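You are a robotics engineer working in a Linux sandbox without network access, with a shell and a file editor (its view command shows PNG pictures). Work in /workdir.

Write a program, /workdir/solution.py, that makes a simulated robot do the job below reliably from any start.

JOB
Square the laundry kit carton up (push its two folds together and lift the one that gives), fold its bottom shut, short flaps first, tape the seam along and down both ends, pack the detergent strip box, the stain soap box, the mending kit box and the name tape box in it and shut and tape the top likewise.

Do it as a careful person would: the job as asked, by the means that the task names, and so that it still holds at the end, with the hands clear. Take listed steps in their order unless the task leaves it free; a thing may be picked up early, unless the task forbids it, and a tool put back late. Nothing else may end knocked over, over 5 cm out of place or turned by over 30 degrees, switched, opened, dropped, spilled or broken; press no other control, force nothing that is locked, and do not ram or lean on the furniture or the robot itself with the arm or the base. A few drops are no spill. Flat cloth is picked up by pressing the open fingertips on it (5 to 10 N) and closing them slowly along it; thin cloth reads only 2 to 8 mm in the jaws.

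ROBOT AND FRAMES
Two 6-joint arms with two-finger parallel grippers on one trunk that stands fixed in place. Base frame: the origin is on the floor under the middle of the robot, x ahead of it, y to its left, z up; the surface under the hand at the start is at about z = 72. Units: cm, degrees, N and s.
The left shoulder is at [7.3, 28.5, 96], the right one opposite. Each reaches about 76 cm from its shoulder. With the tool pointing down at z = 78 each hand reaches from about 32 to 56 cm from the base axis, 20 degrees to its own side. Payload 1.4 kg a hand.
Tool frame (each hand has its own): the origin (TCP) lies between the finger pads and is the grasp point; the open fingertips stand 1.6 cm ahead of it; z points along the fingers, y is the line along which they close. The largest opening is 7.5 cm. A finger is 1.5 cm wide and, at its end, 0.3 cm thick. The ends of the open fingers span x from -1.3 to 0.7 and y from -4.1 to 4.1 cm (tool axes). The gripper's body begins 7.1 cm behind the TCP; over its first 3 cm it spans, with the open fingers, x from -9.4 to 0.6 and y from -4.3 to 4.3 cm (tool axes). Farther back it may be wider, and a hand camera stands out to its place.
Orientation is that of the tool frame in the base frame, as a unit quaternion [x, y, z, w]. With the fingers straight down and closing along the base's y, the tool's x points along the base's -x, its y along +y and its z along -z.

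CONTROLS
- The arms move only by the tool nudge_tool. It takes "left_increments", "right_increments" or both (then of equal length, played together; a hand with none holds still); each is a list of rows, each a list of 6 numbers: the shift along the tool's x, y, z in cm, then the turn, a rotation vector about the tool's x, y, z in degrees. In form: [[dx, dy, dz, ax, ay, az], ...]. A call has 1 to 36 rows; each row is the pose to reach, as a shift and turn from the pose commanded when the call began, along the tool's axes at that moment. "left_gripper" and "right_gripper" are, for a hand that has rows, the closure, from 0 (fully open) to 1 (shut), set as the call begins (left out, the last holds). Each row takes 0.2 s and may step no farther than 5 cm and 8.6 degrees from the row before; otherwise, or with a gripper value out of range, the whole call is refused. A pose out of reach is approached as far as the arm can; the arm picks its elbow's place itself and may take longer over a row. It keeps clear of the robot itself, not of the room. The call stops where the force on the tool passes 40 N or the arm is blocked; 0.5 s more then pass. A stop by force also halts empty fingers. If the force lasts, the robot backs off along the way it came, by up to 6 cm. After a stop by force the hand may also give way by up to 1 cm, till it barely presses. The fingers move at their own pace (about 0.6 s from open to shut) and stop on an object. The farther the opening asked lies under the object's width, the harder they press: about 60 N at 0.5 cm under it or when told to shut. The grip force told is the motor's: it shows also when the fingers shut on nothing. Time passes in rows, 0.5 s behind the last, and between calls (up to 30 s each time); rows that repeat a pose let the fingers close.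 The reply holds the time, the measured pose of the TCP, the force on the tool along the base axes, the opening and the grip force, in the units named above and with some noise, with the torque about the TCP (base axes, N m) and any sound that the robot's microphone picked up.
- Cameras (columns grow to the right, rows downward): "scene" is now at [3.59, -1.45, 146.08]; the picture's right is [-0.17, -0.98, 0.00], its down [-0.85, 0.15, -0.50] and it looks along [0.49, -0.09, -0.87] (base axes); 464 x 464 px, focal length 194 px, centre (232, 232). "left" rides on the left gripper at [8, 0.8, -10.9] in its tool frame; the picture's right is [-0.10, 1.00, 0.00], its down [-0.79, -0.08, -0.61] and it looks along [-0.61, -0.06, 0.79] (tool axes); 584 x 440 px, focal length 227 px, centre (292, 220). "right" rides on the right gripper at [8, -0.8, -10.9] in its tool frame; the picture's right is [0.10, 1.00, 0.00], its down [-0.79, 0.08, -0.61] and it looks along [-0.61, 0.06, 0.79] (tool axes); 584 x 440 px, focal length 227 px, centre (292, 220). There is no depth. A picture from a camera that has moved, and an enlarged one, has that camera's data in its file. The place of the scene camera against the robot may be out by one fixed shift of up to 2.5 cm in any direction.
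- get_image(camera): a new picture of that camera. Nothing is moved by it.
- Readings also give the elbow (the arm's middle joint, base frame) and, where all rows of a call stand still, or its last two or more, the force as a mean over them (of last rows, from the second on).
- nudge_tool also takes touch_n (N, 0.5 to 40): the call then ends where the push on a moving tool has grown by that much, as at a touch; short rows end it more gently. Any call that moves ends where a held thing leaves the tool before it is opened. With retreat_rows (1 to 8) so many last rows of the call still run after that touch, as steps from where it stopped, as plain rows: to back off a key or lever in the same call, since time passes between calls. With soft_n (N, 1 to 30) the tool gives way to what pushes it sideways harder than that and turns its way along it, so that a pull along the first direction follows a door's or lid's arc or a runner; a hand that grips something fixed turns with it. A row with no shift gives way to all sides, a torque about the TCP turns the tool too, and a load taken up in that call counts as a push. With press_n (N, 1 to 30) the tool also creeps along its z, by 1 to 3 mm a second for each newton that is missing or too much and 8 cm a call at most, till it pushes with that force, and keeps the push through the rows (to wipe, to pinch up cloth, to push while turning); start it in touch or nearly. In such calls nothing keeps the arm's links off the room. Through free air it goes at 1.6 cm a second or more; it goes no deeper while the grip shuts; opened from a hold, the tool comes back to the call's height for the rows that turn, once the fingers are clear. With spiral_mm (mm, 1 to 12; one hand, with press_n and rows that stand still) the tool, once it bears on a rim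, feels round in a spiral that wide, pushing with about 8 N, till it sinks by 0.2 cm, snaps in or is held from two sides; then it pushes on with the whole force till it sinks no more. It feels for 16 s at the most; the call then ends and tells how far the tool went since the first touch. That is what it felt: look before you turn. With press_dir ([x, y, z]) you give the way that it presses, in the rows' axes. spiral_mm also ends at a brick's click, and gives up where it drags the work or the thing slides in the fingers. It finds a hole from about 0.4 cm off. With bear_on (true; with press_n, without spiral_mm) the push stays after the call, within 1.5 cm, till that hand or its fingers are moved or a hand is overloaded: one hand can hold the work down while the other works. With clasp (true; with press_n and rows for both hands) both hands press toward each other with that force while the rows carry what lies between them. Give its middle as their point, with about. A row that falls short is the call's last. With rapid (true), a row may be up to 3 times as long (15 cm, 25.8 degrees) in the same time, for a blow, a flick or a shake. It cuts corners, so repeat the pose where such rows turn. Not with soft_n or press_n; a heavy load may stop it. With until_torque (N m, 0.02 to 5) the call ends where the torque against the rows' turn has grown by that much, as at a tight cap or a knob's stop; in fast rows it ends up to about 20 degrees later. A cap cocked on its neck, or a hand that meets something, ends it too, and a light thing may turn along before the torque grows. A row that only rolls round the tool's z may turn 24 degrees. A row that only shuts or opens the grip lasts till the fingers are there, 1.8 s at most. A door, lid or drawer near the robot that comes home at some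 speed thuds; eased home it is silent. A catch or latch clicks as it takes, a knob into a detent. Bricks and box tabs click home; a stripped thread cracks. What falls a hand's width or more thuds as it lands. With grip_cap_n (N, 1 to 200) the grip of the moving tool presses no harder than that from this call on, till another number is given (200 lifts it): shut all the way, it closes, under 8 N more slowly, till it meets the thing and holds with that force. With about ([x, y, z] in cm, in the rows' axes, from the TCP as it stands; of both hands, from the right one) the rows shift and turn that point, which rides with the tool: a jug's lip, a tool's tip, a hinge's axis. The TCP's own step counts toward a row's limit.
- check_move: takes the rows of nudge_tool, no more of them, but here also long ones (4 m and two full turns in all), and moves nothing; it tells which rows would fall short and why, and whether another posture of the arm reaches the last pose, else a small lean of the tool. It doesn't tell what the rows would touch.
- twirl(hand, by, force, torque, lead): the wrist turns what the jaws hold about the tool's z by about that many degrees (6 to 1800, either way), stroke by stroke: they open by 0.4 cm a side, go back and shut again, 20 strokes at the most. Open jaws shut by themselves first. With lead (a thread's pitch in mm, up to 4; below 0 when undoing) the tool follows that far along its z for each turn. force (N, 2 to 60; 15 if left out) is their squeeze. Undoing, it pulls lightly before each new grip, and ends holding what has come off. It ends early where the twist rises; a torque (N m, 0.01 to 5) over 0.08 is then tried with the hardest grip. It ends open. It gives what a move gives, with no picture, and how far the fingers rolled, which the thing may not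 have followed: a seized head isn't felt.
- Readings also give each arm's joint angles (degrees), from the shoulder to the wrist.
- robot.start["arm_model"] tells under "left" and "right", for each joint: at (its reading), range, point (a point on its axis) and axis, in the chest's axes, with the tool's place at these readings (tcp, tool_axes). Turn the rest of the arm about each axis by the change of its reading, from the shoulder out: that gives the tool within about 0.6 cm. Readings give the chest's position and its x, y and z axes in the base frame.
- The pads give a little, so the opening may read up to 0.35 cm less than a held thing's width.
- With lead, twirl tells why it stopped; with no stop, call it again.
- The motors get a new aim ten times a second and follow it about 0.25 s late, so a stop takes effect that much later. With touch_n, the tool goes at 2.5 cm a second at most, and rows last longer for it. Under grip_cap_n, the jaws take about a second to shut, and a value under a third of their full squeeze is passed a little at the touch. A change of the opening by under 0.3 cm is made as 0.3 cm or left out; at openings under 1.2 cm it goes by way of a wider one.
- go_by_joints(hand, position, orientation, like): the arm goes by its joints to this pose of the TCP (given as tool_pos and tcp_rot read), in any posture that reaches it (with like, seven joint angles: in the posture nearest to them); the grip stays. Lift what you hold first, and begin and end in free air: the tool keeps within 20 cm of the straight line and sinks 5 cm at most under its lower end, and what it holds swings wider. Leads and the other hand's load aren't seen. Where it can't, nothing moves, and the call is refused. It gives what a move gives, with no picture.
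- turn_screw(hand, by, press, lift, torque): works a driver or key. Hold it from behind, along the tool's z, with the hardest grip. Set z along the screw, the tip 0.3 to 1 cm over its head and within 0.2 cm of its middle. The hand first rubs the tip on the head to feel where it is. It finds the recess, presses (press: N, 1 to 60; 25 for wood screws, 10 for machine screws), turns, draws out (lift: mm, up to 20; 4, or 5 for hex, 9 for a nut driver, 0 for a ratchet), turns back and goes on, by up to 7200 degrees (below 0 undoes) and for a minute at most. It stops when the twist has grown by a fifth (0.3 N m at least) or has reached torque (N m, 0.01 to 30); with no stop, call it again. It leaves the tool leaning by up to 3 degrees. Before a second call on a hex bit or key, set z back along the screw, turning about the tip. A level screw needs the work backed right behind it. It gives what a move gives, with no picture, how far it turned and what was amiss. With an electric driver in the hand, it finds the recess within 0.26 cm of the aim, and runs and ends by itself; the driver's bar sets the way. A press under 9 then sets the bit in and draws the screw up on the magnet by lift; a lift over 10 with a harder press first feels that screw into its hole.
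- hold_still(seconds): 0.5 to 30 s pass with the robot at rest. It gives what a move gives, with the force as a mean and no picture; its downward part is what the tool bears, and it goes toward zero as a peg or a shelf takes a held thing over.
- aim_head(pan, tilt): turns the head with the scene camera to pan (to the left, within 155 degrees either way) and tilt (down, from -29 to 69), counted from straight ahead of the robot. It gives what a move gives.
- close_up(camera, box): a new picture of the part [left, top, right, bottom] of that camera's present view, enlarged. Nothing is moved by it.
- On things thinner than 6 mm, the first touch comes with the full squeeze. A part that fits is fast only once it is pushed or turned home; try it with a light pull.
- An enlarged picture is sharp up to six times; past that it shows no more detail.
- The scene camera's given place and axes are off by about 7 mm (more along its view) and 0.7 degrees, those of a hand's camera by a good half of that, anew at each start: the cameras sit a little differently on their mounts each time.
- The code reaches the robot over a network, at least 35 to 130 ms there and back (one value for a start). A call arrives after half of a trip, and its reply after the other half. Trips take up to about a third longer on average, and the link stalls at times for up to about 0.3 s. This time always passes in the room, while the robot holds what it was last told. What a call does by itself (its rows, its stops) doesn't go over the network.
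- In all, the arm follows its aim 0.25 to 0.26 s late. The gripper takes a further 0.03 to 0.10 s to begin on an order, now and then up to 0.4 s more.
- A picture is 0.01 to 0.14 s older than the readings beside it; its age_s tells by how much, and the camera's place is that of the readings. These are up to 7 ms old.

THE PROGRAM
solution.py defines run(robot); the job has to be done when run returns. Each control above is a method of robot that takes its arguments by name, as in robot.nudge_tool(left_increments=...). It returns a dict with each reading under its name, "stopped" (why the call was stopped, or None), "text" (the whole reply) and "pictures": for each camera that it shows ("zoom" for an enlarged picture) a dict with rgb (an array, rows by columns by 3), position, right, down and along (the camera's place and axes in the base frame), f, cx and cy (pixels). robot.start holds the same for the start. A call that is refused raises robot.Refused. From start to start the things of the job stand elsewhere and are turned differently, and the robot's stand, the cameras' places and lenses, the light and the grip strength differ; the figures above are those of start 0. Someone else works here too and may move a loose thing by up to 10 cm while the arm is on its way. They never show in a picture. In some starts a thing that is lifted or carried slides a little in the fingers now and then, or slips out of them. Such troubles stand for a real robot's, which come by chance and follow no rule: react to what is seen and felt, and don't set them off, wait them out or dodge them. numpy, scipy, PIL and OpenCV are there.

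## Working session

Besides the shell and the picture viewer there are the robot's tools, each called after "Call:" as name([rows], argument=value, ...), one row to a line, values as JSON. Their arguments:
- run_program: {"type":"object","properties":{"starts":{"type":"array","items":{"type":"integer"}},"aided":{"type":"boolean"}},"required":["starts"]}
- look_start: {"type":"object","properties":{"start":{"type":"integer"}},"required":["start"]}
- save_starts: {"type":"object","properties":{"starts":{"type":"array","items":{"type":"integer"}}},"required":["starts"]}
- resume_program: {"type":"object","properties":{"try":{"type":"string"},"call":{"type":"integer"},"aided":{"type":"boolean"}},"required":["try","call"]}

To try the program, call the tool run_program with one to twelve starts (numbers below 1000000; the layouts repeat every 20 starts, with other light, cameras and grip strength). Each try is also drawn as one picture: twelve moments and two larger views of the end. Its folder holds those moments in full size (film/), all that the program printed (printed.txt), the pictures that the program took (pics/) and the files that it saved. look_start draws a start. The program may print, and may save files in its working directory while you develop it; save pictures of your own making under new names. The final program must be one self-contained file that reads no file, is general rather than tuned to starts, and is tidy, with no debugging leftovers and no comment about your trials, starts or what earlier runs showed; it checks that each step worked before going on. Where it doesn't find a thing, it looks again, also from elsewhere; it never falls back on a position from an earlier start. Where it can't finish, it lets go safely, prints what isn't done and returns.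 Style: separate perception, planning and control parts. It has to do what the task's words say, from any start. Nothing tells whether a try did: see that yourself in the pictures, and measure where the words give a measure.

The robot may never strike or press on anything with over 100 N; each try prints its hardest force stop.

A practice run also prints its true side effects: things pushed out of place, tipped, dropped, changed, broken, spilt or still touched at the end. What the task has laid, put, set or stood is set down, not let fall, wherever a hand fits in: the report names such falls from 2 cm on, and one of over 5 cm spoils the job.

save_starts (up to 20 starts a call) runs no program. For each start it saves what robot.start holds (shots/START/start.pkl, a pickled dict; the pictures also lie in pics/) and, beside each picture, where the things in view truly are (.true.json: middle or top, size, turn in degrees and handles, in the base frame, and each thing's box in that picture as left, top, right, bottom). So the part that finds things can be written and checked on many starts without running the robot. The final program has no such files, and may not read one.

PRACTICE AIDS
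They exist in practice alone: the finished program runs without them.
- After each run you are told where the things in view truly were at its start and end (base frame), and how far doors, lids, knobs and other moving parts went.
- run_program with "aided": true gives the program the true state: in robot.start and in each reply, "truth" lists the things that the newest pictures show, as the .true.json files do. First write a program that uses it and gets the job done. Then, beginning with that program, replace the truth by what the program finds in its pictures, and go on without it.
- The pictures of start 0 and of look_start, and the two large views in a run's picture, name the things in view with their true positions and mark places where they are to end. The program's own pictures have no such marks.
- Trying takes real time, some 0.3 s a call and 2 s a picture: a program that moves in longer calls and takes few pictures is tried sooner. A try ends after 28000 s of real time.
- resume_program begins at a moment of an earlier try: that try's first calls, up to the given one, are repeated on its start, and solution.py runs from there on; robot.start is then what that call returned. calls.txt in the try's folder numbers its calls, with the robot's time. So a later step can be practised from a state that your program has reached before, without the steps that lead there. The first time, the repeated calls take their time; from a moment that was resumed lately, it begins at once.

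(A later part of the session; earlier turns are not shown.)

```bash
cd /workdir && cat lib/g_square.py lib/h_turn.py
```

```text
# ======================================================================================
# Skills
# ======================================================================================

LYING_X = 40.0
WORK_PLACE = np.array([36.5, -9.0])


class Squaring(Cell):
    """Opening the flat carton into a square tube."""
    FACE = np.array([-0.3, 0.95, -0.6])  # where the finger's side bears on a wall
    ARC = (20, 17), (29, 13), (41, 10), (55, 7), (70, 5), (85, 3)  # the walls' angle and the push that it takes

    def square_up(self):
        for attempt in range(7):
            if self.carton['spread'] < 10:
                self.bring_out()
            if self.carton['spread'] < 60 and not self.raise_fold(min(28 + 3 * attempt, 36)):
                self.find_tube(self.carton, 10, 15)
                continue
            self.overfold(min(10 + 7 * attempt, 30))
            if self.carton['spread'] > 86 - attempt:
                return
        raise Failed('the carton is not squared up')

    def floor_wall(self, carton=None):
        """A frame under the wall that the tube lies on, x along the tube and y to the left."""
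        carton = carton or self.carton
        return carton.foot @ pose(rot(Z, -90), [7.5 * cos(carton['spread']), 0, 0])

    def farthest(self, thing):
        """How far a thing reaches beyond the board's middle line."""
        return apply(inv(self.board.foot), thing.corners())[:, 0].max()

    def shove(self, thing, cost, lengths):
        """Push a flat thing by an edge with a fingertip, in the way that lowers its `cost` most; returns it as it should then lie."""
        half, others = thing.bounds()[1], self.bodies([thing])
        top, gyration = 2 * half[2], half[:2] @ half[:2] / 3.5
        depth, outline = min(0.75 * top, 1.6), np.array(list(itertools.product(*np.linspace(-half[:2], half[:2], 9).T, (0.5,))))

        def moved(point, normal, length):
            lever = np.cross(point, normal)[2]
            advance = length / (1 + lever ** 2 / gyration)
            turn = math.degrees(advance * lever / gyration)
            x, y, _ = apply(thing.foot, rot(Z, turn / 2) @ normal * advance)
            return thing.changed(x=x, y=y, yaw=thing['yaw'] + turn)

        def price(there):
            balls = np.column_stack([apply(there.foot, outline), np.zeros(len(outline))])
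            return cost(there) + max(0.0, 1 - min(other.distance(balls) for other in others))

        def way(push, yaw, lean, toward):
            (point, normal, length), R = push, leant(yaw, lean, toward)
            behind = bulge(R, thing.foot[:3, :3] @ normal, depth)
            steps = (0, -1.5, top), (0, behind + 1.6, top + 1.2), (0, behind + 1.6, top - depth), *((s, behind, top - depth) for s in (0, 0.5, 1))
            return [tip_at(R, apply(moved(point, normal, s * length).foot, point - normal * out + up * Z)) for s, out, up in steps]

        pushes = [(np.cross(normal, Z) * half * share - normal * half, normal, length)
                  for normal in (X, -X, Y, -Y) for share in np.linspace(-0.84, 0.84, 13) for length in lengths]
        for push in sorted((push for push in pushes if price(moved(*push)) < price(thing) - 0.3), key=lambda push: price(moved(*push))):
            plans = []
            for side, arm in self.arms.items():
                azimuth = heading(apply(thing.foot, push[0])[:2] - arm.kin.base)
                options = variants([push], azimuth + np.array([0, 45, -45, 90, -90]), (10, 22, 34, 45, 55), (azimuth, azimuth - 45 * arm.way, 180))
                plans.append((*self.ranked(side, options, way, but=[thing], touch=[Block(*thing.bounds())])[0][:3], side))
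            _, left, choice, side = max(plans, key=lambda plan: plan[0])
            if left > 1.2:
                break
        else:
            raise Failed(f'the {thing.name} cannot be pushed within reach')
        print('  shove', thing.name[:5], side, round(left, 1), push[0].round(1), push[2], np.round(choice[1:]), round(price(thing), 1), round(price(moved(*push)), 1))
        self.stroke(side, thing, way(*choice))
        return moved(*push)

    def stroke(self, side, thing, way):
        """Feel for a flat thing's top, go down beside it and push it along."""
        arm = self.arms[side]
        self.make_way(self.other(side).side, arm.kin.balls(arm.kin.solve(np.array(way))))
        self.go(side, shifted(way[0], 4 * Z), 0.0)
        self.confirm(thing)
        self.servo(**{side: shifted(way[0], 1.8 * Z)}, tries=2, speed=6)
        self.move(**{side: shifted(arm.aim, -3.2 * Z)}, speed=2, touch_n=5)
        lag = arm.aim[:3, 3] - arm.pose[:3, 3] + np.clip(arm.tip[2] - apply(way[0], TIP)[2], -0.8, 0.8) * Z
        print('  stroke', lag.round(1), arm.force.round(), end=' ')
        self.move(**{side: [shifted(way[0], lag + 1.2 * Z), shifted(way[1], lag)]}, speed=5)
        self.move(**{side: [shifted(T, lag) for T in way[2:]]}, speed=3.5, hold=2)
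        print((arm.tip - apply(way[-1], TIP)).round(1), arm.force.round())
        self.move(**{side: [between(arm.aim, shifted(way[-2], lag), 0.2), shifted(arm.aim, 7 * Z)]}, speed=8)

    def fold_room(self, carton):
        """The room that the hands have at the two folds of a flat carton."""
        B, options = self.floor_wall(carton), variants((0, 12, -12, 25), (0, 10, 20))
        return min(self.ranked(side, options, lambda *c: [B @ tip_at(tool_down(*c), [0, y, up]) for up in (0, 5)], but=self.loose())[0][1]
                   for side, y in (('left', 12.3), ('right', -27.5)))

    def bring_out(self):
        """Push the flat carton to where the hands get at both its folds."""
        if self.fold_room(self.carton) > 1.5:
            return
        goals = [self.carton.changed(x=x, y=y, yaw=self.board['yaw'] + 90 + turn) for turn in range(-28, 29, 4) for x, y, _ in
                 apply(self.board.foot, [[x, y, 0] for x in (0, 2, 4, 6) for y in (-2, 0, 2)])]
        goal = max((goal for goal in goals if self.farthest(goal) < 22.5), key=lambda goal: min(self.fold_room(goal), 2.8)
                   - np.dot(gap(goal.foot, self.board.foot @ level(7, 0, 90, 0)), (0.3, 0.04)))

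        def cost(carton):
            return np.linalg.norm(apply(carton.foot - goal.foot, np.outer((18, -18), X))) + max(0.0, self.farthest(carton) - 22.5)

        for pushes in range(8):
            self.find_tube(self.shove(self.carton, cost, (2.5, 4.5, 6.5)), 8, 25)
            print('  bring', apply(inv(self.board.foot), self.carton.foot[:3, 3]).round(1), round(self.carton['yaw'] - self.board['yaw'] - 90), round(self.fold_room(self.carton), 1))
            if self.fold_room(self.carton) > 1.5 - 0.2 * pushes or cost(self.carton) < 2.5:
                return

    def find_tube(self, expected, span, turn):
        self.carton = expected
        floor = self.floor_wall()[:3, 3]
        views = self.watch(expected)
        tubes = [self.tube_on(floor, expected['yaw'], spread) for spread in (2, 20, 40, 60, 76, 90, 104)]
        tubes = [search(tube, views, (span, 4), turn, 1.6)[0] for tube in tubes]
        best = max(tubes, key=lambda tube: quality(tube, views, 0.8))
        best = scan(fitted(best, views, 2, 4)[0], 'spread', best['spread'] + np.arange(-8, 9, 2), views)
        self.carton, rating = fitted(best.changed(spread=max(best['spread'], 2)), views, 1, 2, spread=4)
        if rating < 0.5:
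            self.find_carton(best, spread=10)

    @staticmethod
    def tube_on(floor, yaw, spread):
        x, y, _ = floor - rot(Z, yaw) @ X * 7.5 * cos(spread)
        return Carton(x, y, yaw, 'lying', spread=spread)

    def raise_fold(self, push):
        """Push the folds together and lift the right one till the walls stand; False if it did not give.

        A fingertip on the board has only just hold of the flat fold, so it lifts that once, then again with a deeper hold."""
        B, yaw, spread = self.floor_wall(), self.carton['yaw'], self.carton['spread']
        inward, standing, flat = B[:3, 1], self.tube_on(B[:3, 3], yaw, 90), spread < 10
        outward = np.clip((LYING_X - B[0, 3]) / B[0, 0], 0, max(0.0, 19.8 - self.farthest(self.carton)))
        drift = np.clip(WORK_PLACE[1] + 2 - B[1, 3], min(apply(inv(B), self.board.foot[:3, 3])[1] + 1.5, 0.0), 0.0)
        first, floors = (2.0, 0.5) if flat else (spread, 2.2), [0.0, 0.0]

        def left(turn, lean, angle=0.0, out=0.0, up=0.0, force=0.0, down=0.0):
            T = B @ tip_at(rot(X, -np.interp(angle, (35, 85), (13, 33))) @ tool_down(turn, lean), [0, 11.3 + out, floors[0] + up])
            return self.left.kin.straining(T, -force * inward - down * Z)

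        def right(turn, lean, angle, depth, out=0.0, up=0.0, force=0.0):
            R = rot(X, np.interp(depth, (0.5, 1.3), (0.08 * angle - 2, 13 - 0.05 * angle))) @ tool_down(turn, lean + 0.1 * angle)
            fold = np.array([0, -11, 2 * PLY]) + rot(X, -angle) @ [0, -15.1, -2 * PLY]
            T = B @ tip_at(R, fold - Y * (bulge(R, Y, depth) + out) + Z * (floors[1] + up - depth))
            return self.right.kin.straining(T, force * inward)

        def swing(*steps, **options):
            """Both hands through steps (angle, depth, force) of the fold's arc; True if they were stopped."""
            return self.move([left(*l, angle, 0, 0.003 * angle, max(force, 2), 2) for angle, _, force in steps],
                             [right(*r, angle, depth, 0, 0, force) for angle, depth, force in steps], **options)

        def give_up():
            self.move(*([shifted(arm.pose, up * Z + 1.5 * arm.way * inward) for up in (0.5, 7)] for arm in self.arms.values()), speed=8)
            return False

        l = self.plan('left', variants((0, 12), (10, 0, 20, 30)), lambda *c: [left(*c, 85), left(*c, 85, 1, 5)],
                      but=self.loose(), touch=[Block(*standing.bounds())], least=-1.5)
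        r = self.plan('right', variants((0, -12, 12, -25, 25), (15, 8, 0, -6)), lambda *c: [right(*c, 2, 0.5, 1.3), right(*c, 2, 0.5), right(*c, 90, 2)],
                      but=[self.carton], least=-1.5)
        finger = np.vstack([placed(left(*l, angle, 1.7), hand_balls(0)) for angle in (0, 85)])
        if any(Block(*packet.bounds()).distance(finger) < 0.3 for packet in self.packets.values()):
            self.go('left', left(*l, 0, -0.5, 7), 0.0)
            self.move(left=[left(*l, 0, out, up) for out, up in ((-0.5, 1.7), (1.7, 1.4), (4.7, 1.2), (1, 3))], speed=5)
        self.go_both(left(*l, first[0], 1, 5), right(*r, *first, 1.3, 5), 0.0)
        self.confirm(self.carton)
        self.servo(left(*l, first[0], 1, 2), right(*r, *first, 1.3, 2 * flat), tries=2, speed=8)
        for i, arm in enumerate((self.left, self.right)[:1 + flat]):
            self.move(**{arm.side: shifted(arm.aim, -4 * Z)}, speed=2, touch_n=8)
            floors[i] = max(arm.tip[2] - BOARD_Z, -0.8)
        if max(floors) > 1.0:
            return give_up()
        self.move(left(*l, first[0], 1, 0, 0, 2), right(*r, *first, 1.1), speed=3, hold=1)
        swing((*first, 3), speed=3, hold=1)
        if flat:
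            for angle, force, down, slide in ((3, 10, 2, 0), (3, 10, 2, outward), (3, push, 4, 0), (12, push, 4, 0)):
                B = B @ pose(p=slide * X)
                self.carton = self.tube_on(B[:3, 3], yaw, 2)
                stopped = self.move(left(*l, 0, 0, 0, force, down), right(*r, angle, 0.5, 0, 0, force), speed=4 if angle < 5 else 2, hold=1)
                if stopped or min(self.left.force @ inward, -self.right.force @ inward) < 0.5 * force:
                    return give_up()
            apart_flat = np.linalg.norm(self.left.tip - self.right.tip)
            if swing(*[(angle, 0.4, force) for angle, force in self.ARC[:3]], speed=5, hold=1):
                return give_up()
            if np.linalg.norm(self.left.tip - self.right.tip) > apart_flat:
                swing((20, 0.4, 14), (3, 0.4, 8), (2, 0.4, 0), speed=5)
                return give_up()
            if swing(*[(angle, 0.4, force) for angle, force in self.ARC[3:]], speed=5, hold=10):
                return give_up()
            self.move(left(*l, 85, 0, 0, 2, 2), [right(*r, *step) for step in ((60, 0.4, 1), (40, 0.4, 1.5), (22, 0.4, 2), (14, 2.0, 1.5))], speed=8, hold=6)
            swing((14, 2.0, 3), (14, 2.0, 16), speed=4, hold=1)
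        if swing(*[(angle, 1.3, force) for angle, force in self.ARC if angle > first[0]], speed=5) or np.linalg.norm(self.right.force) > 16:
            return give_up()
        self.move([left(*l, 85, out, 0.7, 3) for out in (0, drift)], [shifted(self.right.aim, out * inward) for out in (0, drift)], speed=4)
        self.carton = self.tube_on(apply(B, [0, drift, 0]), yaw, 85)
        self.left.busy = True
        return True

    def overfold(self, seconds, angle=146):
        """Lean the walls past the square, so that they spring back to it."""
        B = self.floor_wall()

        def right(yaw, lean, tilt, a, radius=14.3):
            R = rot(X, -tilt) @ tool_down(yaw, lean)
            return B @ tip_at(R, [0, -10.8 - radius * cos(a), radius * sin(a)], self.FACE)

        r = self.plan('right', variants((0, 15, -15), (28, 20, 36, 12), (25, 18, 10)),
                      lambda *c: [right(*c, a) for a in (70, 102, angle)], but=self.loose(), least=-1.5)
        if self.left.busy:
            self.left.busy = False
            self.move(right=right(*r, 102, 14.6), speed=4, spin=20)
            self.move(left=[shifted(self.left.aim, apply(B, v) - B[:3, 3]) for v in ([0, 3, 3], [0, 18, 13])], speed=10)
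        else:
            self.go('right', right(*r, 62, 19), 0.0)
            self.confirm(self.carton)
            self.move(right=[right(*r, 72, 14.8), right(*r, 102, 14.6)], speed=6)
        self.make_way('left', self.right.kin.balls(self.right.kin.solve(np.array([right(*r, a) for a in (110, angle)]))), 4)
        self.move(right=[right(*r, a) for a in (112, 125)], speed=5)
        self.move(right=[right(*r, a) for a in (138, angle + 8)], speed=2.5, touch_n=10)
        self.wait(seconds)
        self.move(right=[right(*r, a, 14.5) for a in (125, 110, 95, 85)] + [right(*r[:2], 10, 70, 17)], speed=6)
        self.move(right=shifted(self.right.aim, 5 * Z - 4 * B[:3, 1]))
        self.find_tube(self.tube_on(B[:3, 3], self.carton['yaw'], 90), 8, 10)


class Pinch:
    """One of two fingertips that carry the carton between them.

    `stages` lists the carton's motion so far and the hand's turn (a rotation vector), which it follows in part.
    The wall rises `height` above the fingertip, and the hand comes and goes `clear` cm out from it."""

    def __init__(self, arm, point, normal, stages, height, clear):
        self.arm, self.point, self.normal, self.stages, self.height, self.clear = arm, point, normal, stages, height, clear
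        self.toward = heading(-stages[len(stages) // 2][0][:3, :3] @ normal)
        self.azimuth = heading(point - [*arm.kin.base, 0])

    def pose(self, yaw, lean, veer, share, stage=0, out=0.0, up=0.0, force=0.0):
        motion, turn = self.stages[stage]
        normal = motion[:3, :3] @ self.normal
        R = spun(share * turn * Z) @ spun(turn * (1, 1, 0)) @ leant(self.azimuth + yaw, lean, self.toward + veer)
        T = tip_at(R, apply(motion, self.point) + normal * (bulge(R, -normal, self.height) + out) + up * Z)
        return self.arm.kin.straining(T, -force * normal) if force else T

    def task(self, leans, veers, shares):
        options, last = [], len(self.stages) - 1
        for cost, choice in variants((0, 30, -30, 60, -60, 90, -90), leans, veers, shares):
            off = [apply(self.pose(*choice, k), TIP) - apply(self.stages[k][0], self.point) for k in (0, last)]
            options.append((0.5 * cost + 2.5 * max(0.0, np.linalg.norm(off, axis=1).max() - 0.9), choice))
        return options, lambda *c: [self.pose(*c, 0, self.clear, 5), *(self.pose(*c, k, 0, 0, 7) for k in range(0, last + 1, 2)),
                                    self.pose(*c, last, self.clear, 5)]


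HANGING = 35.0  # the tube's tilt when it hangs from a hinge of its roof


class Turning(Squaring):
    """Moving the carton about, standing it up and turning it over."""

    def clearance(self, carton, but=()):
        """How far a carton would be from the other things, the platform and from overhanging the board."""
        T, half = carton.bounds()
        grid = np.array(list(itertools.product(np.linspace(-1, 1, 7), np.linspace(-1, 1, 7), (-0.95, -0.3, 0.4, 1))))
        balls = np.column_stack([apply(T, grid * half), np.zeros(len(grid))])
        over = np.abs(apply(inv(self.board.foot), balls[:, :3])[:, 0]).max() - 16.5
        return min(5.0 - over, *(obstacle.distance(balls) for obstacle in [PLATFORM, *self.obstacles([self.carton, *but])]))

    def spinning_room(self, place, but=()):
        return min(self.clearance(Carton(*place, yaw, 'stilts'), but) for yaw in range(0, 180, 30))

    def strain(self, place):
        """The cost of working at a place: for being off the best one, and far from the left shoulder."""
        return 0.12 * np.linalg.norm((place - WORK_PLACE) * (2, 1)) + 0.6 * max(0.0, math.dist(place, self.left.kin.base) - 53)

    def place_merit(self, place, but=()):
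        return min(self.spinning_room(place, but), 3.0) - self.strain(place)

    def work_place(self, but=()):
        """Where the carton is worked on: within reach of both arms, with room to spin it."""
        places = apply(self.board.foot, [[x, y, 0] for x in np.arange(-6, 3.1, 1.5) for y in np.arange(-10, 12.6, 2.5)])[:, :2]
        return max(sorted(places, key=self.strain)[:40], key=lambda place: self.place_merit(place, but))

    def leftward(self, point):
        """The direction in which two hands best face each other across a point."""
        return unit(unit([*(self.left.kin.base - point[:2]), 0]) - unit([*(self.right.kin.base - point[:2]), 0]))

    def plan_carry(self, points, stages, height, *options):
        """The room left, and both hands' pinches with their choices, for taking two opposite points through stages."""
        normal = unit(points[0] - points[1])
        way = 1 if (stages[len(stages) // 2][0][:3, :3] @ normal) @ self.leftward(points.mean(0)) > 0 else -1
        flare = max(0.0, *(-self.carton[name] for name in Carton.UPPER))
        pinches = [Pinch(arm, point, sign * normal, stages, height, 3 + 0.7 * FLAP * sin(flare))
                   for arm, point, sign in zip(self.arms.values(), points[::way], (way, -way))]
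        left, *choices = self.rank_both(*(pinch.task(*options) for pinch in pinches), but=[self.carton])
        return left, pinches, choices

    def carry(self, pinches, choices, squeeze):
        """Close two fingertips on the carton, take it through their stages and let go."""
        def poses(*where):
            return [pinch.pose(*choice, *where) for pinch, choice in zip(pinches, choices)]

        last, clear = len(pinches[0].stages) - 1, pinches[0].clear
        self.go_both(*poses(0, clear, 5), 0.0)
        self.confirm(self.carton)
        self.move(*poses(0, clear - 0.5), speed=10)
        self.servo(*poses(0, 0.8), tries=1, speed=6)
        asked = squeeze
        for attempt in range(4):
            self.move(*poses(0, 0, 0, asked), speed=4, hold=3)
            felt = np.mean([pinch.arm.force @ pinch.normal for pinch in pinches])
            print('  pinch', round(asked, 1), round(felt, 1), round(np.linalg.norm(self.left.tip - self.right.tip), 1))
            if felt > 0.8 * squeeze or attempt == 3 or self.carton.limp:
                break
            asked += min(squeeze - felt + 1, 0.55 * squeeze)
        ways = zip(*(poses(k, 0, 0, asked) for k in range(1, last + 1)))
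        if self.move(*map(list, ways), speed=6, spin=22, hold=2):
            away = unit(self.left.tip - self.right.tip)
            self.move(*([shifted(arm.pose, 3 * arm.way * away + up * Z) for up in (0, 5)] for arm in self.arms.values()), speed=8)
        else:
            self.move(*poses(last, clear - 1.5), speed=4)
            self.move(*poses(last, clear, 5), speed=12)

    def plan_shift(self, start, goal):
        """The best plan for carrying the standing carton from start to goal."""
        turn, plans = goal['yaw'] - start['yaw'], []
        stages = [(level(*(start.foot[:2, 3] * (1 - s) + goal.foot[:2, 3] * s), start['yaw'] + turn * s, BOARD_Z + up) @ inv(start.foot),
                   Z * turn * (s - 0.5)) for s, up in zip((0, 0.02, 0.25, 0.5, 0.75, 0.98, 1), (0, 0.7, 0.7, 0.7, 0.7, 0.7, 0))]
        rise = start.bounds()[1][2] * 2 - start.rim
        skew = start.limp * (np.clip(0.6 - 0.025 * turn, 0, 1.5) - 7.5 * cos(start['spread']))  # this diagonal keeps the walls square
        for axis in (0, 1):
            normal = start.foot[:3, axis]
            if abs(stages[3][0][:3, :3] @ normal @ self.leftward(goal.foot[:3, 3])) > 0.45:
                points = start.foot[:3, 3] + (start.rim - 3) * Z + np.outer((1, -1), normal * HALF[axis] + skew * start.foot[:3, 1 - axis])
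                plans.append(self.plan_carry(points, stages, 3 + rise, (38, 28, 50), (0, 30, -30), (0.6, 0.9, 0.3)))
        return max(plans, key=lambda plan: plan[0], default=(-99, None, None))

    def shift_to(self, x, y, yaw, within=(2.5, 9.0)):
        """Carry the standing carton to a place, stage by stage; True if it had to be moved.

        `yaw` less the present one is the whole turn."""
        for tries in range(7):
            start = self.carton
            turn = yaw - start['yaw']
            if math.dist((x, y), (start['x'], start['y'])) < within[0] and abs(turn) < within[1]:
                return tries > 0
            whole = 1 / math.ceil(max(abs(turn), 1) / 100)
            for share in (whole, 0.7 * whole, 0.45 * whole):
                step = start.changed(x=x, y=y, yaw=start['yaw'] + share * turn, spread=90)
                left, pinches, choices = self.plan_shift(start, step)
                if left > 0:
                    break
            else:
                raise Failed('the hands cannot shift the carton')
            self.carry(pinches, choices, 5.0 if self.packets else 9.0)
            self.find_carton(step, 5, 20)
        raise Upset('the carton does not get to its place')

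    def plan_tipping(self, toward, place, turn, pinch, reach, height, roll=56.0):
        """A plan for tipping the carton toward a heading so that it ends at a place, turned a little.

        It tips about the foot edge `reach` ahead of its middle; `pinch` is how far ahead of that middle and how high
        the short walls are held, and `height` how high its middle stands."""
        start = level(self.carton['x'], self.carton['y'], toward, BOARD_Z)
        edge, middle, stages = np.array([reach, 0, 0]), np.array([0, 0, height]), []
        down = level(*place, toward + turn, BOARD_Z) @ pose(p=[-height, 0, 0])
        landing = apply(down, rot(Y, roll) @ (middle - edge))
        for angle, s, up in ((0, 0, 0), (0.15 * roll, 0.1, 0.6), (0.4 * roll, 0.3, 1), (0.7 * roll, 0.6, 1), (roll, 1, 1),
                             (roll, 1, -0.2), (0.7 * roll + 27, 1, -0.3), (0.35 * roll + 58, 1, -0.3), (90, 1, -0.1)):
            R = rot(Z, toward + turn * s) @ rot(Y, angle)
            foot = down[:3, 3] if s == 1 else apply(start, middle) * (1 - s) + landing * s - R @ (middle - edge)
            motion = pose(R, [*foot[:2], BOARD_Z + up]) @ pose(p=-edge) @ inv(start)
            stages.append((motion, R[:, 1] * (min(angle, roll) - roll / 2) + Z * turn * (s - 0.5)))
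        points = apply(start, [[pinch[0], side * HALF[0], pinch[1]] for side in (1, -1)])
        return self.plan_carry(points, stages, 12, (55, 45, 65, 35), (0, 20, -20, 40, -40), (0.6,))

    def turn_over(self, place):
        """Tip the carton from its stilts onto a long wall, and on to its shut end."""
        lower, upper = dict.fromkeys(Carton.LOWER, 90), dict.fromkeys(Carton.UPPER, 90)
        for _ in range(4):
            if self.carton.stance == 'upright':
                return
            if self.carton.stance == 'stilts':
                self.shift_to(*place, self.carton['yaw'] + wrapped(heading(self.leftward(place)) - self.carton['yaw'], 180), (5, 15))
                ways, tipping = (self.carton['yaw'] - 90, self.carton['yaw'] + 90), ((-5, 14), HALF[1], WALL + FLAP)
            else:
                ways, tipping = (self.carton['yaw'] - 90,), ((-3.3, 8), WALL + PLY, HALF[1])
            turn = np.clip(wrapped(heading(self.leftward(place)) - self.carton['yaw'], 180), -20, 20)
            plans = {toward: self.plan_tipping(toward, place, turn, *tipping) for toward in ways}
            toward = max(plans, key=lambda toward: plans[toward][0])
            print('  tip', {round(k): round(v[0], 1) for k, v in plans.items()})
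            if plans[toward][0] < -0.5:
                raise Failed('the hands cannot tip the carton')
            self.carry(*plans[toward][1:], 9.0)
            yaw = toward + turn + 90
            stances = [Carton(*place, yaw, 'lying', **upper), Carton(*place, yaw, 'upright', **lower), Carton(*place, yaw, 'stilts', **upper)]
            self.find_carton(stances.pop(self.carton.stance == 'lying'), 9, 20, stances)
        if self.carton.stance != 'upright':
            raise Upset('the carton has not turned over')

    def raising(self, place, toward):
        """The poses of the lying tube's middle as it is lifted by its near end, swung round and pivoted upright."""
        lying, reach = self.carton, WALL + FLAP

        def tilted(edge, yaw, tilt, up=0.0):
            return level(*edge, yaw, BOARD_Z + up) @ pose(rot(Y, tilt)) @ pose(p=[-reach, 0, HALF[1]])

        yaw, edge = lying['yaw'] - 90, place - HALF[1] * rot(Z, toward)[:2, 0]
        start = tilted(lying.foot[:2, 3] + reach * rot(Z, yaw)[:2, 0], yaw, 0)
        hanging, stages = tilted(edge, toward, HANGING, 1.5), [start]
        for s, tilt, up in ((0, 16, 0), (0, HANGING, 1.5), (0.33, HANGING, 1.5), (0.67, HANGING, 1.5)):
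            T = tilted((0, 0), yaw + wrapped(toward - yaw) * s, tilt, up)
            T[:2, 3] = start[:2, 3] * (1 - s) + hanging[:2, 3] * s
            stages.append(T)
        return stages + [hanging] + [tilted(edge, toward, tilt) for tilt in np.linspace(HANGING, 90, 7)]

    def stand_up(self, place):
        """Take the lying tube by the roof's near flap, let it hang, and pivot it upright on its far end."""
        lying, plans = self.carton, []
        aims = [(toward, *(place + share * (lying.foot[:2, 3] - place) + (ahead, 0))) for share, ahead in ((0, 0), (0.8, 0), (0.8, 3))
                for toward in (-80, -72, -90, 70, 80)]
        stages = {aim: self.raising(np.array(aim[1:]), aim[0]) for aim in aims}
        hull = np.array(list(itertools.product(np.linspace(-1, 1, 9), np.linspace(-1, 1, 5), (-1, 1)))) * [WALL + FLAP, *HALF]
        hulls = {aim: np.column_stack([np.vstack([apply(T, hull) for T in way]), np.zeros(len(way) * len(hull))]) for aim, way in stages.items()}
        free = {aim: min(obstacle.distance(balls[len(hull):]) for obstacle in [PLATFORM, *self.obstacles([lying])]) for aim, balls in hulls.items()}
        costs = {aim: max(0.0, 2 - free[aim]) + 0.1 * (i % 5) + 1.0 * (i > 4) for i, aim in enumerate(aims)}

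        def way(along, veer, roll, bend, aim):
            z, y = rot(Z, veer) @ X, Z * roll
            grip = pose(np.column_stack([np.cross(y, z), y, z]), [-WALL - FLAP + 2.4, along, HALF[1] - PLY])
            start, bends = stages[aim][0], [bend, bend - 6] + [24] * 5 + [22, 20, 17, 14, 11, 8]
            bent = start @ shifted(turned(grip, Y, bend, grip[:3, 3]), 0.8 * Z)
            held = [T @ turned(grip, Y, angle, [-WALL, 0, HALF[1]]) for T, angle in zip(stages[aim], bends)]
            return [shifted(bent, -3.2 * start[:3, 0] + 3.5 * Z), shifted(bent, -2.3 * start[:3, 0]), bent, *held, shifted(held[-1], 4 * Z)]

        for side, arm in self.arms.items():
            options = variants(np.array([3, 0, 5.5, -3]) * arm.way, np.array([35, 50, 20, 62, 0]) * -arm.way, (1, -1), (30, 37, 44))
            options = [(0.5 * cost + 0.03 * choice[3] + costs[aim], (*choice, aim)) for cost, choice in options for aim in sorted(aims, key=costs.get)[:8]]
            plans.append((*self.ranked(side, options, way, 5.0, but=[lying])[0][:3], side))
        _, left, choice, side = max(plans, key=lambda plan: plan[0])
        print('  stand', side, round(left, 1), np.array(choice[:4]), np.round(choice[4]), round(free[choice[4]], 1))
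        if left < -1.5:
            raise Failed('no hand can stand the carton up')
        arm, poses = self.arms[side], way(*choice)
        self.make_way(self.other(side).side, np.vstack([*arm.kin.balls(arm.kin.solve(np.array(poses)), OPEN), hulls[choice[4]][::3]]))
        self.go(side, poses[0], 5.0)
        self.confirm(lying)
        self.reach(**{side: poses[1:3]}, speed=8)
        self.move(**{side: poses[3]}, speed=3, grip={side: 0.0}, hold=2)
        self.move(**{side: poses[4:9]}, speed=8, spin=25, hold=3)
        self.move(**{side: shifted(poses[9], -2.5 * Z)}, speed=1.5, touch_n=4)
        low = np.clip(arm.aim[2, 3] - poses[9][2, 3], -2.5, 1.0) - 0.15
        self.move(**{side: [shifted(T, low * Z * k) for T, k in zip(poses[10:-1], (1, 1, 0.9, 0.7, 0.4, 0))]}, speed=5)
        self.move(**{side: shifted(arm.aim, -2 * Z)}, speed=2, touch_n=4)
        self.move(**{side: arm.aim}, grip={side: 4.0}, hold=3)
        self.move(**{side: shifted(arm.aim, 7 * Z)}, speed=10)
        toward, x, y = choice[4]
        self.find_carton(Carton(x, y, toward - 90, 'stilts'), 9, 20, [lying, lying.changed(x=x, y=y, yaw=toward + 90)])
        if self.carton.stance == 'lying':
            raise Upset('the carton has fallen back')
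```

```bash
cd /workdir && cat lib/d_room.py; cat top.py why.py t4.py; head -20 t_flat.py
```

```text
# ======================================================================================
# Planning: free space and routes
# ======================================================================================

class Block:
    """An obstacle: a box with a pose and half sizes."""

    def __init__(self, T, half):
        self.T, self.back, self.half = T, inv(T), np.asarray(half, float)

    def distance(self, balls):
        d = np.abs(apply(self.back, balls[..., :3])) - self.half
        outside = np.sqrt((np.maximum(d, 0) ** 2).sum(-1))
        return (outside + np.minimum(d.max(-1), 0) - balls[..., 3]).min(-1)


class Cluster:
    """An obstacle made of balls."""

    def __init__(self, balls):
        self.balls = balls

    def distance(self, balls):
        p, q = balls[..., :3], self.balls[:, :3]
        d = np.sqrt(np.maximum((p * p).sum(-1)[..., None] + (q * q).sum(-1) - 2 * p @ q.T, 0))
        return ((d - self.balls[:, 3]).min(-1) - balls[..., 3]).min(-1)


def apart(a, b):
    """The least distance between two sets of balls, posture by posture."""
    d = np.linalg.norm(a[..., :, None, :3] - b[..., None, :, :3], axis=-1)
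    return (d - a[..., :, None, 3] - b[..., None, :, 3]).min((-1, -2))


PLATFORM = Block(pose(p=[3.25, 0, 86.9]), [12.5, 42.0, 3.0])
MAST = Block(pose(p=[0, 0, 120]), [4, 4, 31])


def fences(board, margin=0.0):
    """The arms stay over the board: clear of the walls off its ends and of what stands behind it."""
    slope = pose(rot(Y, 17), [19.5, 0, 0]) @ pose(p=[20, 0, 10])
    return [Block(board @ pose(p=[0, 106, 30]), [150, 50 + margin, 100]), Block(board @ pose(p=[0, -106, 30]), [150, 50 + margin, 100]),
            Block(board @ slope, [20, 34, 18])]


def room(kin, q, opening=0.0, avoid=(), touch=(), load=None):
    """For postures, the least of: cm to any obstacle, and fifths of the degrees to a joint limit or to the wrist's dead point.

    The fingers' ends and the load may meet the board and what is named in `touch`."""
    balls = kin.balls(q, opening, load)
    bulk = balls[..., FINGER_ENDS:balls.shape[-2] - (0 if load is None else len(load)), :]
    limits = np.minimum(kin.margin(q), 70 - np.abs(np.nan_to_num(q)[..., 4] - kin.STRAIGHT[4]))
    least = np.minimum(limits / 5, (bulk[..., 2] - bulk[..., 3]).min(-1) - BOARD_Z + 1)
    least = np.minimum(least, Cluster(np.array([[*kin.base, z, 6.0] for z in (92, 96)])).distance(balls[..., :HAND_BALLS + 4, :]))
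    for obstacle in (PLATFORM, MAST, *avoid):
        least = np.minimum(least, obstacle.distance(balls))
    for obstacle in touch:
        least = np.minimum(least, obstacle.distance(bulk) + 1)
    return least


def route(kin, start, goal, opening, avoid, load=None, over=None, wanted=3.0):
    """Postures through which an arm gets from start to goal in straight lines of its joints, and the room left.

    A load is kept near the point `over`, where it could be fetched if it slipped."""
    ends = room(kin, np.array([start, goal]), opening, avoid, load=load)
    reach = np.array([0.7, 0.6, 0.5, 0.35, 0.35, 0.2])

    def rate(ways, steps):
        s = np.linspace(0, 1, steps + 1)[1:, None]
        q = np.concatenate([ways[:, i, None] * (1 - s) + ways[:, i + 1, None] * s for i in range(ways.shape[1] - 1)], 1)
        away = [np.linalg.norm((q - end) * reach, axis=-1) for end in (start, goal)]
        needed = np.minimum(wanted, np.minimum(*(e - 0.3 + 0.25 * np.maximum(d - 3, 0) for e, d in zip(ends, away))))
        lack = (needed - room(kin, q, opening, avoid, load=load)).max(1)
        legs = np.linalg.norm(np.diff(ways, axis=1) * reach, axis=-1)
        if over is not None:
            astray = np.linalg.norm((placed(kin.forward(q), load)[..., :3].mean(-2) - over) * (1, 1, 0.4), axis=-1)
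            legs = legs * (1 + (astray.reshape(*legs.shape, steps) ** 2).mean(-1) / 60)
        return lack, legs.sum(1)

    best = straight = np.linspace(start, goal, 4)
    (lack,), (length,) = rate(best[None], 10)
    if lack <= 0 and over is None:
        return best[::3], wanted
    chance = np.random.default_rng(0)
    for spread in (0.5, 1.0, 1.0, 1.6, 0, 0) if over is None else (0.5, 1.0, 1.0, 0.6, 0.6, 0.3, 0.3, 0):
        ways = np.tile(best, (60, 1, 1))
        if spread and (lack > 0 or over is not None):
            shake = (chance.normal(size=(60, 1, 6)) + chance.normal(size=(60, 2, 6)) * 0.6) * [14, 16, 16, 20, 14, 22]
            ways[:, 1:3] = np.clip(best[1:3] + shake * spread, kin.range[:, 0] + 16, kin.range[:, 1] - 16)
        else:
            ways += (straight - best) * chance.uniform(size=ways.shape) ** 3
        lacks, lengths = rate(ways, 10)
        costs = np.maximum(lacks, 0) * (60 if over is None else 300) + lengths
        i = np.argmin(costs)
        if costs[i] < max(lack, 0) * (60 if over is None else 300) + length:
            best, lack, length = ways[i], lacks[i], lengths[i]
    return best, wanted - max(lack, 0)


def variants(*axes):
    """All combinations of some lists of values, each with a cost that grows with how late its values are listed."""
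    return [(0.2 * sum(i for i, _ in combination), tuple(value for _, value in combination))
            for combination in itertools.product(*map(enumerate, axes))]


def choose(kin, options, poses_of, opening=0.0, avoid=(), touch=(), load=None, enough=4.0):
    """Options (cost, choice) with their merit and postures, best first; merit is the room left less the cost."""
    q = kin.solve(np.array([poses_of(*choice) for _, choice in options]))
    merit = np.full(len(options), -99.0)
    able = kin.margin(q).min(1) > -10
    if able.any():
        merit[able] = np.minimum(room(kin, q[able], opening, avoid, touch, load).min(1), enough)
    order = np.argsort(np.array([cost for cost, _ in options]) - merit)
    return [(merit[i] - options[i][0], merit[i], options[i][1], q[i]) for i in order]


def choose_pair(kins, ranked, opening=0.0, keep=14):
    """Of both hands' ranked options, the two that leave the most room, also to each other."""
    heads = [[(merit, left, choice, kin.balls(q, opening)) for merit, left, choice, q in options[:keep]]
             for kin, options in zip(kins, ranked)]
    pairs = []
    for a, b in itertools.product(*heads):
        free = apart(a[3], b[3]).min() - 0.5
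        pairs.append((min(a[0], b[0], free) + 0.2 * (a[0] + b[0]) + 0.4 * min(free, 3.0), min(a[1], b[1], free), a[2], b[2]))
    return max(pairs, key=lambda pair: pair[0])[1:]


def vantages(kin, mount, lens, points, avoid, near=22.0, far=42.0, steep=60.0):
    """Postures from which a hand's camera sees some points, and how good each is; `lens` is a view of that camera."""
    chance, n = np.random.default_rng(1), 9000
    azimuth, roll = chance.uniform(0, 2 * np.pi, (2, n, 1))
    rise, distance = np.radians(chance.uniform(30, 89, (n, 1))), chance.uniform(near, far, (n, 1))
    ray = np.hstack([np.cos(azimuth) * np.cos(rise), np.sin(azimuth) * np.cos(rise), -np.sin(rise)])
    side = unit(np.cross(ray, Z))
    side = side * np.cos(roll) + np.cross(ray, side) * np.sin(roll)
    T = np.tile(np.eye(4), (n, 1, 1))
    T[:, :3, :3] = np.stack([np.cross(side, ray), side, ray], -1) @ Rotation.from_rotvec(Y * chance.uniform(0.2, 0.45, (n, 1))).as_matrix()
    T[:, :3, 3] = points.mean(0) - ray * distance - T[:, :3, :3] @ mount[:3, 3]
    q = kin.solve(T)
    able = np.flatnonzero(kin.margin(q) > 10)
    able = able[room(kin, q[able], OPEN, avoid) > 2] if len(able) else able
    seen = np.array([np.mean(lens.look_up(lens.clear, lens.project(points, eye)) *
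                             ~hidden(eye[:3, 3], points, PLATFORM.T[None], PLATFORM.half[None] + 1)) for eye in T[able] @ mount])
    merit = 10 * seen - 0.05 * np.abs(np.degrees(rise[able, 0]) - steep) - 0.04 * distance[able, 0]
    return q[able], merit + (np.minimum(room(kin, q[able], OPEN, avoid), 4.5) if len(able) else 0)
def topview(g,extra=(),size=560,marks=()):
    im=np.full((size,size,3),255,np.uint8); k=size/125
    P=lambda p:(int((45-p[1])*k),int((95-p[0])*k))
    def poly(pts,c,t=1): cv2.polylines(im,[np.array([P(p) for p in pts])],True,c,t,cv2.LINE_AA)
    def box(T,h,c,t=1):
        pts=apply(T,CORNERS*h)[:,:2].astype(np.float32); poly(cv2.convexHull(pts)[:,0],c,t)
    for x in range(-20,100,10): cv2.line(im,P((x,45)),P((x,-80)),(235,235,235)); cv2.putText(im,str(x),(0,P((x,0))[1]),0,.35,(0,0,0))
    for y in range(-80,50,10): cv2.line(im,P((95,y)),P((-30,y)),(235,235,235)); cv2.putText(im,str(y),(P((0,y))[0],size-3),0,.35,(0,0,0))
    box(g.board.foot,[17,44,0],(0,0,0)); box(PLATFORM.T,PLATFORM.half,(120,120,120),2)
    poly(apply(g.board.foot,[[19.5,34,0],[19.5,-34,0]]),(0,160,0))
    for a in g.arms.values():
        for r in (30,46.5,57.5): cv2.circle(im,P(a.kin.base),int(r*k),(255,200,200) if a.side=='left' else (200,200,255),1,cv2.LINE_AA)
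        cv2.circle(im,P(a.kin.base),int(6*k),(0,0,0),1)
    for t,c in [(t,(30,90,160)) for t in g.loose()]+[(t,(200,0,200)) for t in extra]:
        if isinstance(t,Gun):
            for b in t.balls(): cv2.circle(im,P(b),int(b[3]*k),c,1,cv2.LINE_AA)
        else:
            for T,h in zip(*t.parts()): box(T,h,c)
    for m in marks: cv2.circle(im,P(m),3,(0,0,255),-1)
    return im
def rotated(s,cls=None):
    g=layout(s,cls or Job)
    if s in (0,9,10): g.gun=Gun(*apply(g.board.foot,[4.05,-32.05,0])[:2],g.board['yaw'])
    g.carton=g.carton.changed(spread=2)
    if s==16: x,y,_=apply(g.board.foot,[4.2,4,0]); g.carton=Carton(x,y,g.board['yaw']+105,'lying',spread=2)
    return g
def why(g,side,poses,opening=0.0,but=(),load=None):
    kin=g.arms[side].kin; out=[]
    for T in poses:
        q=kin.solve(T); balls=kin.balls(q,opening,load)
        d={'lim':kin.margin(q)/5,'wr':(70-abs(q[4]-90))/5,'sh':Cluster(np.array([[*kin.base,z,6.] for z in (92,96)])).distance(balls[:HAND_BALLS+4]),'plat':PLATFORM.distance(balls)}
        for i,o in enumerate(g.obstacles(but)): d[f'o{i}']=o.distance(balls)
        k=min(d,key=lambda k:np.nan_to_num(d[k],nan=-99)); out.append(f"{k}={d[k]:.1f}"+(f"{q.round()}" if k in('lim','wr') else ''))
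    return ' '.join(out)
exec(open('/workdir/t_flat.py').read().split("if __name__")[0]); exec(open('why.py').read())
ims=[]
for s in (0,9,10):
    g=rotated(s); p=g.work_place(g.packets.values()); q=g.work_place()
    print(s,p.round(),round(g.place_merit(p,g.packets.values()),1),'|',q.round(),round(g.place_merit(q),1),round(g.spinning_room(q),1))
    ims.append(topview(g,marks=[p+14.5*np.array([cos(a),sin(a)]) for a in range(0,360,20)],size=520))
cv2.imwrite('v/m.png',np.hstack(ims))
exec(open('/workdir/dry.py').read()); exec(open('/workdir/top.py').read())
import sys
from multiprocessing import Pool
class Stop(Exception): pass
def stop(*a,**k): raise Stop
def rooms(a):
    s,bx,by,spin=a
    g=rotated(s); rec=[]
    def plan(side,options,way,least=-.5,**k):
        _,left,c,_=g.ranked(side,options,way,**k)[0]; rec.append((round(float(left),1),c)); return c
    g.plan=plan; g.go=g.go_both=g.move=g.make_way=stop
    x,y,_=apply(g.board.foot,[bx,by,0]); g.carton=flat=Carton(x,y,g.board['yaw']+90+spin,'lying',spread=2)
    c=apply(inv(g.board.foot),flat.corners()); pk=min(Block(*flat.bounds()).distance(np.column_stack([p.corners(),np.zeros(8)])) for p in g.packets.values())
    try: g.raise_fold(28)
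    except Stop: pass
    g.carton=g.tube_on(g.floor_wall()[:3,3],flat['yaw'],90)
    try: g.overfold(10)
    except Stop: pass
    print(f'{s} b({bx},{by}) {spin}: x {c[:,0].min():.0f}..{c[:,0].max():.0f} pk {pk:.0f}',*rec,end=' ')
    try: g.stand_up(apply(g.board.foot,[-5,8,0])[:2])
```

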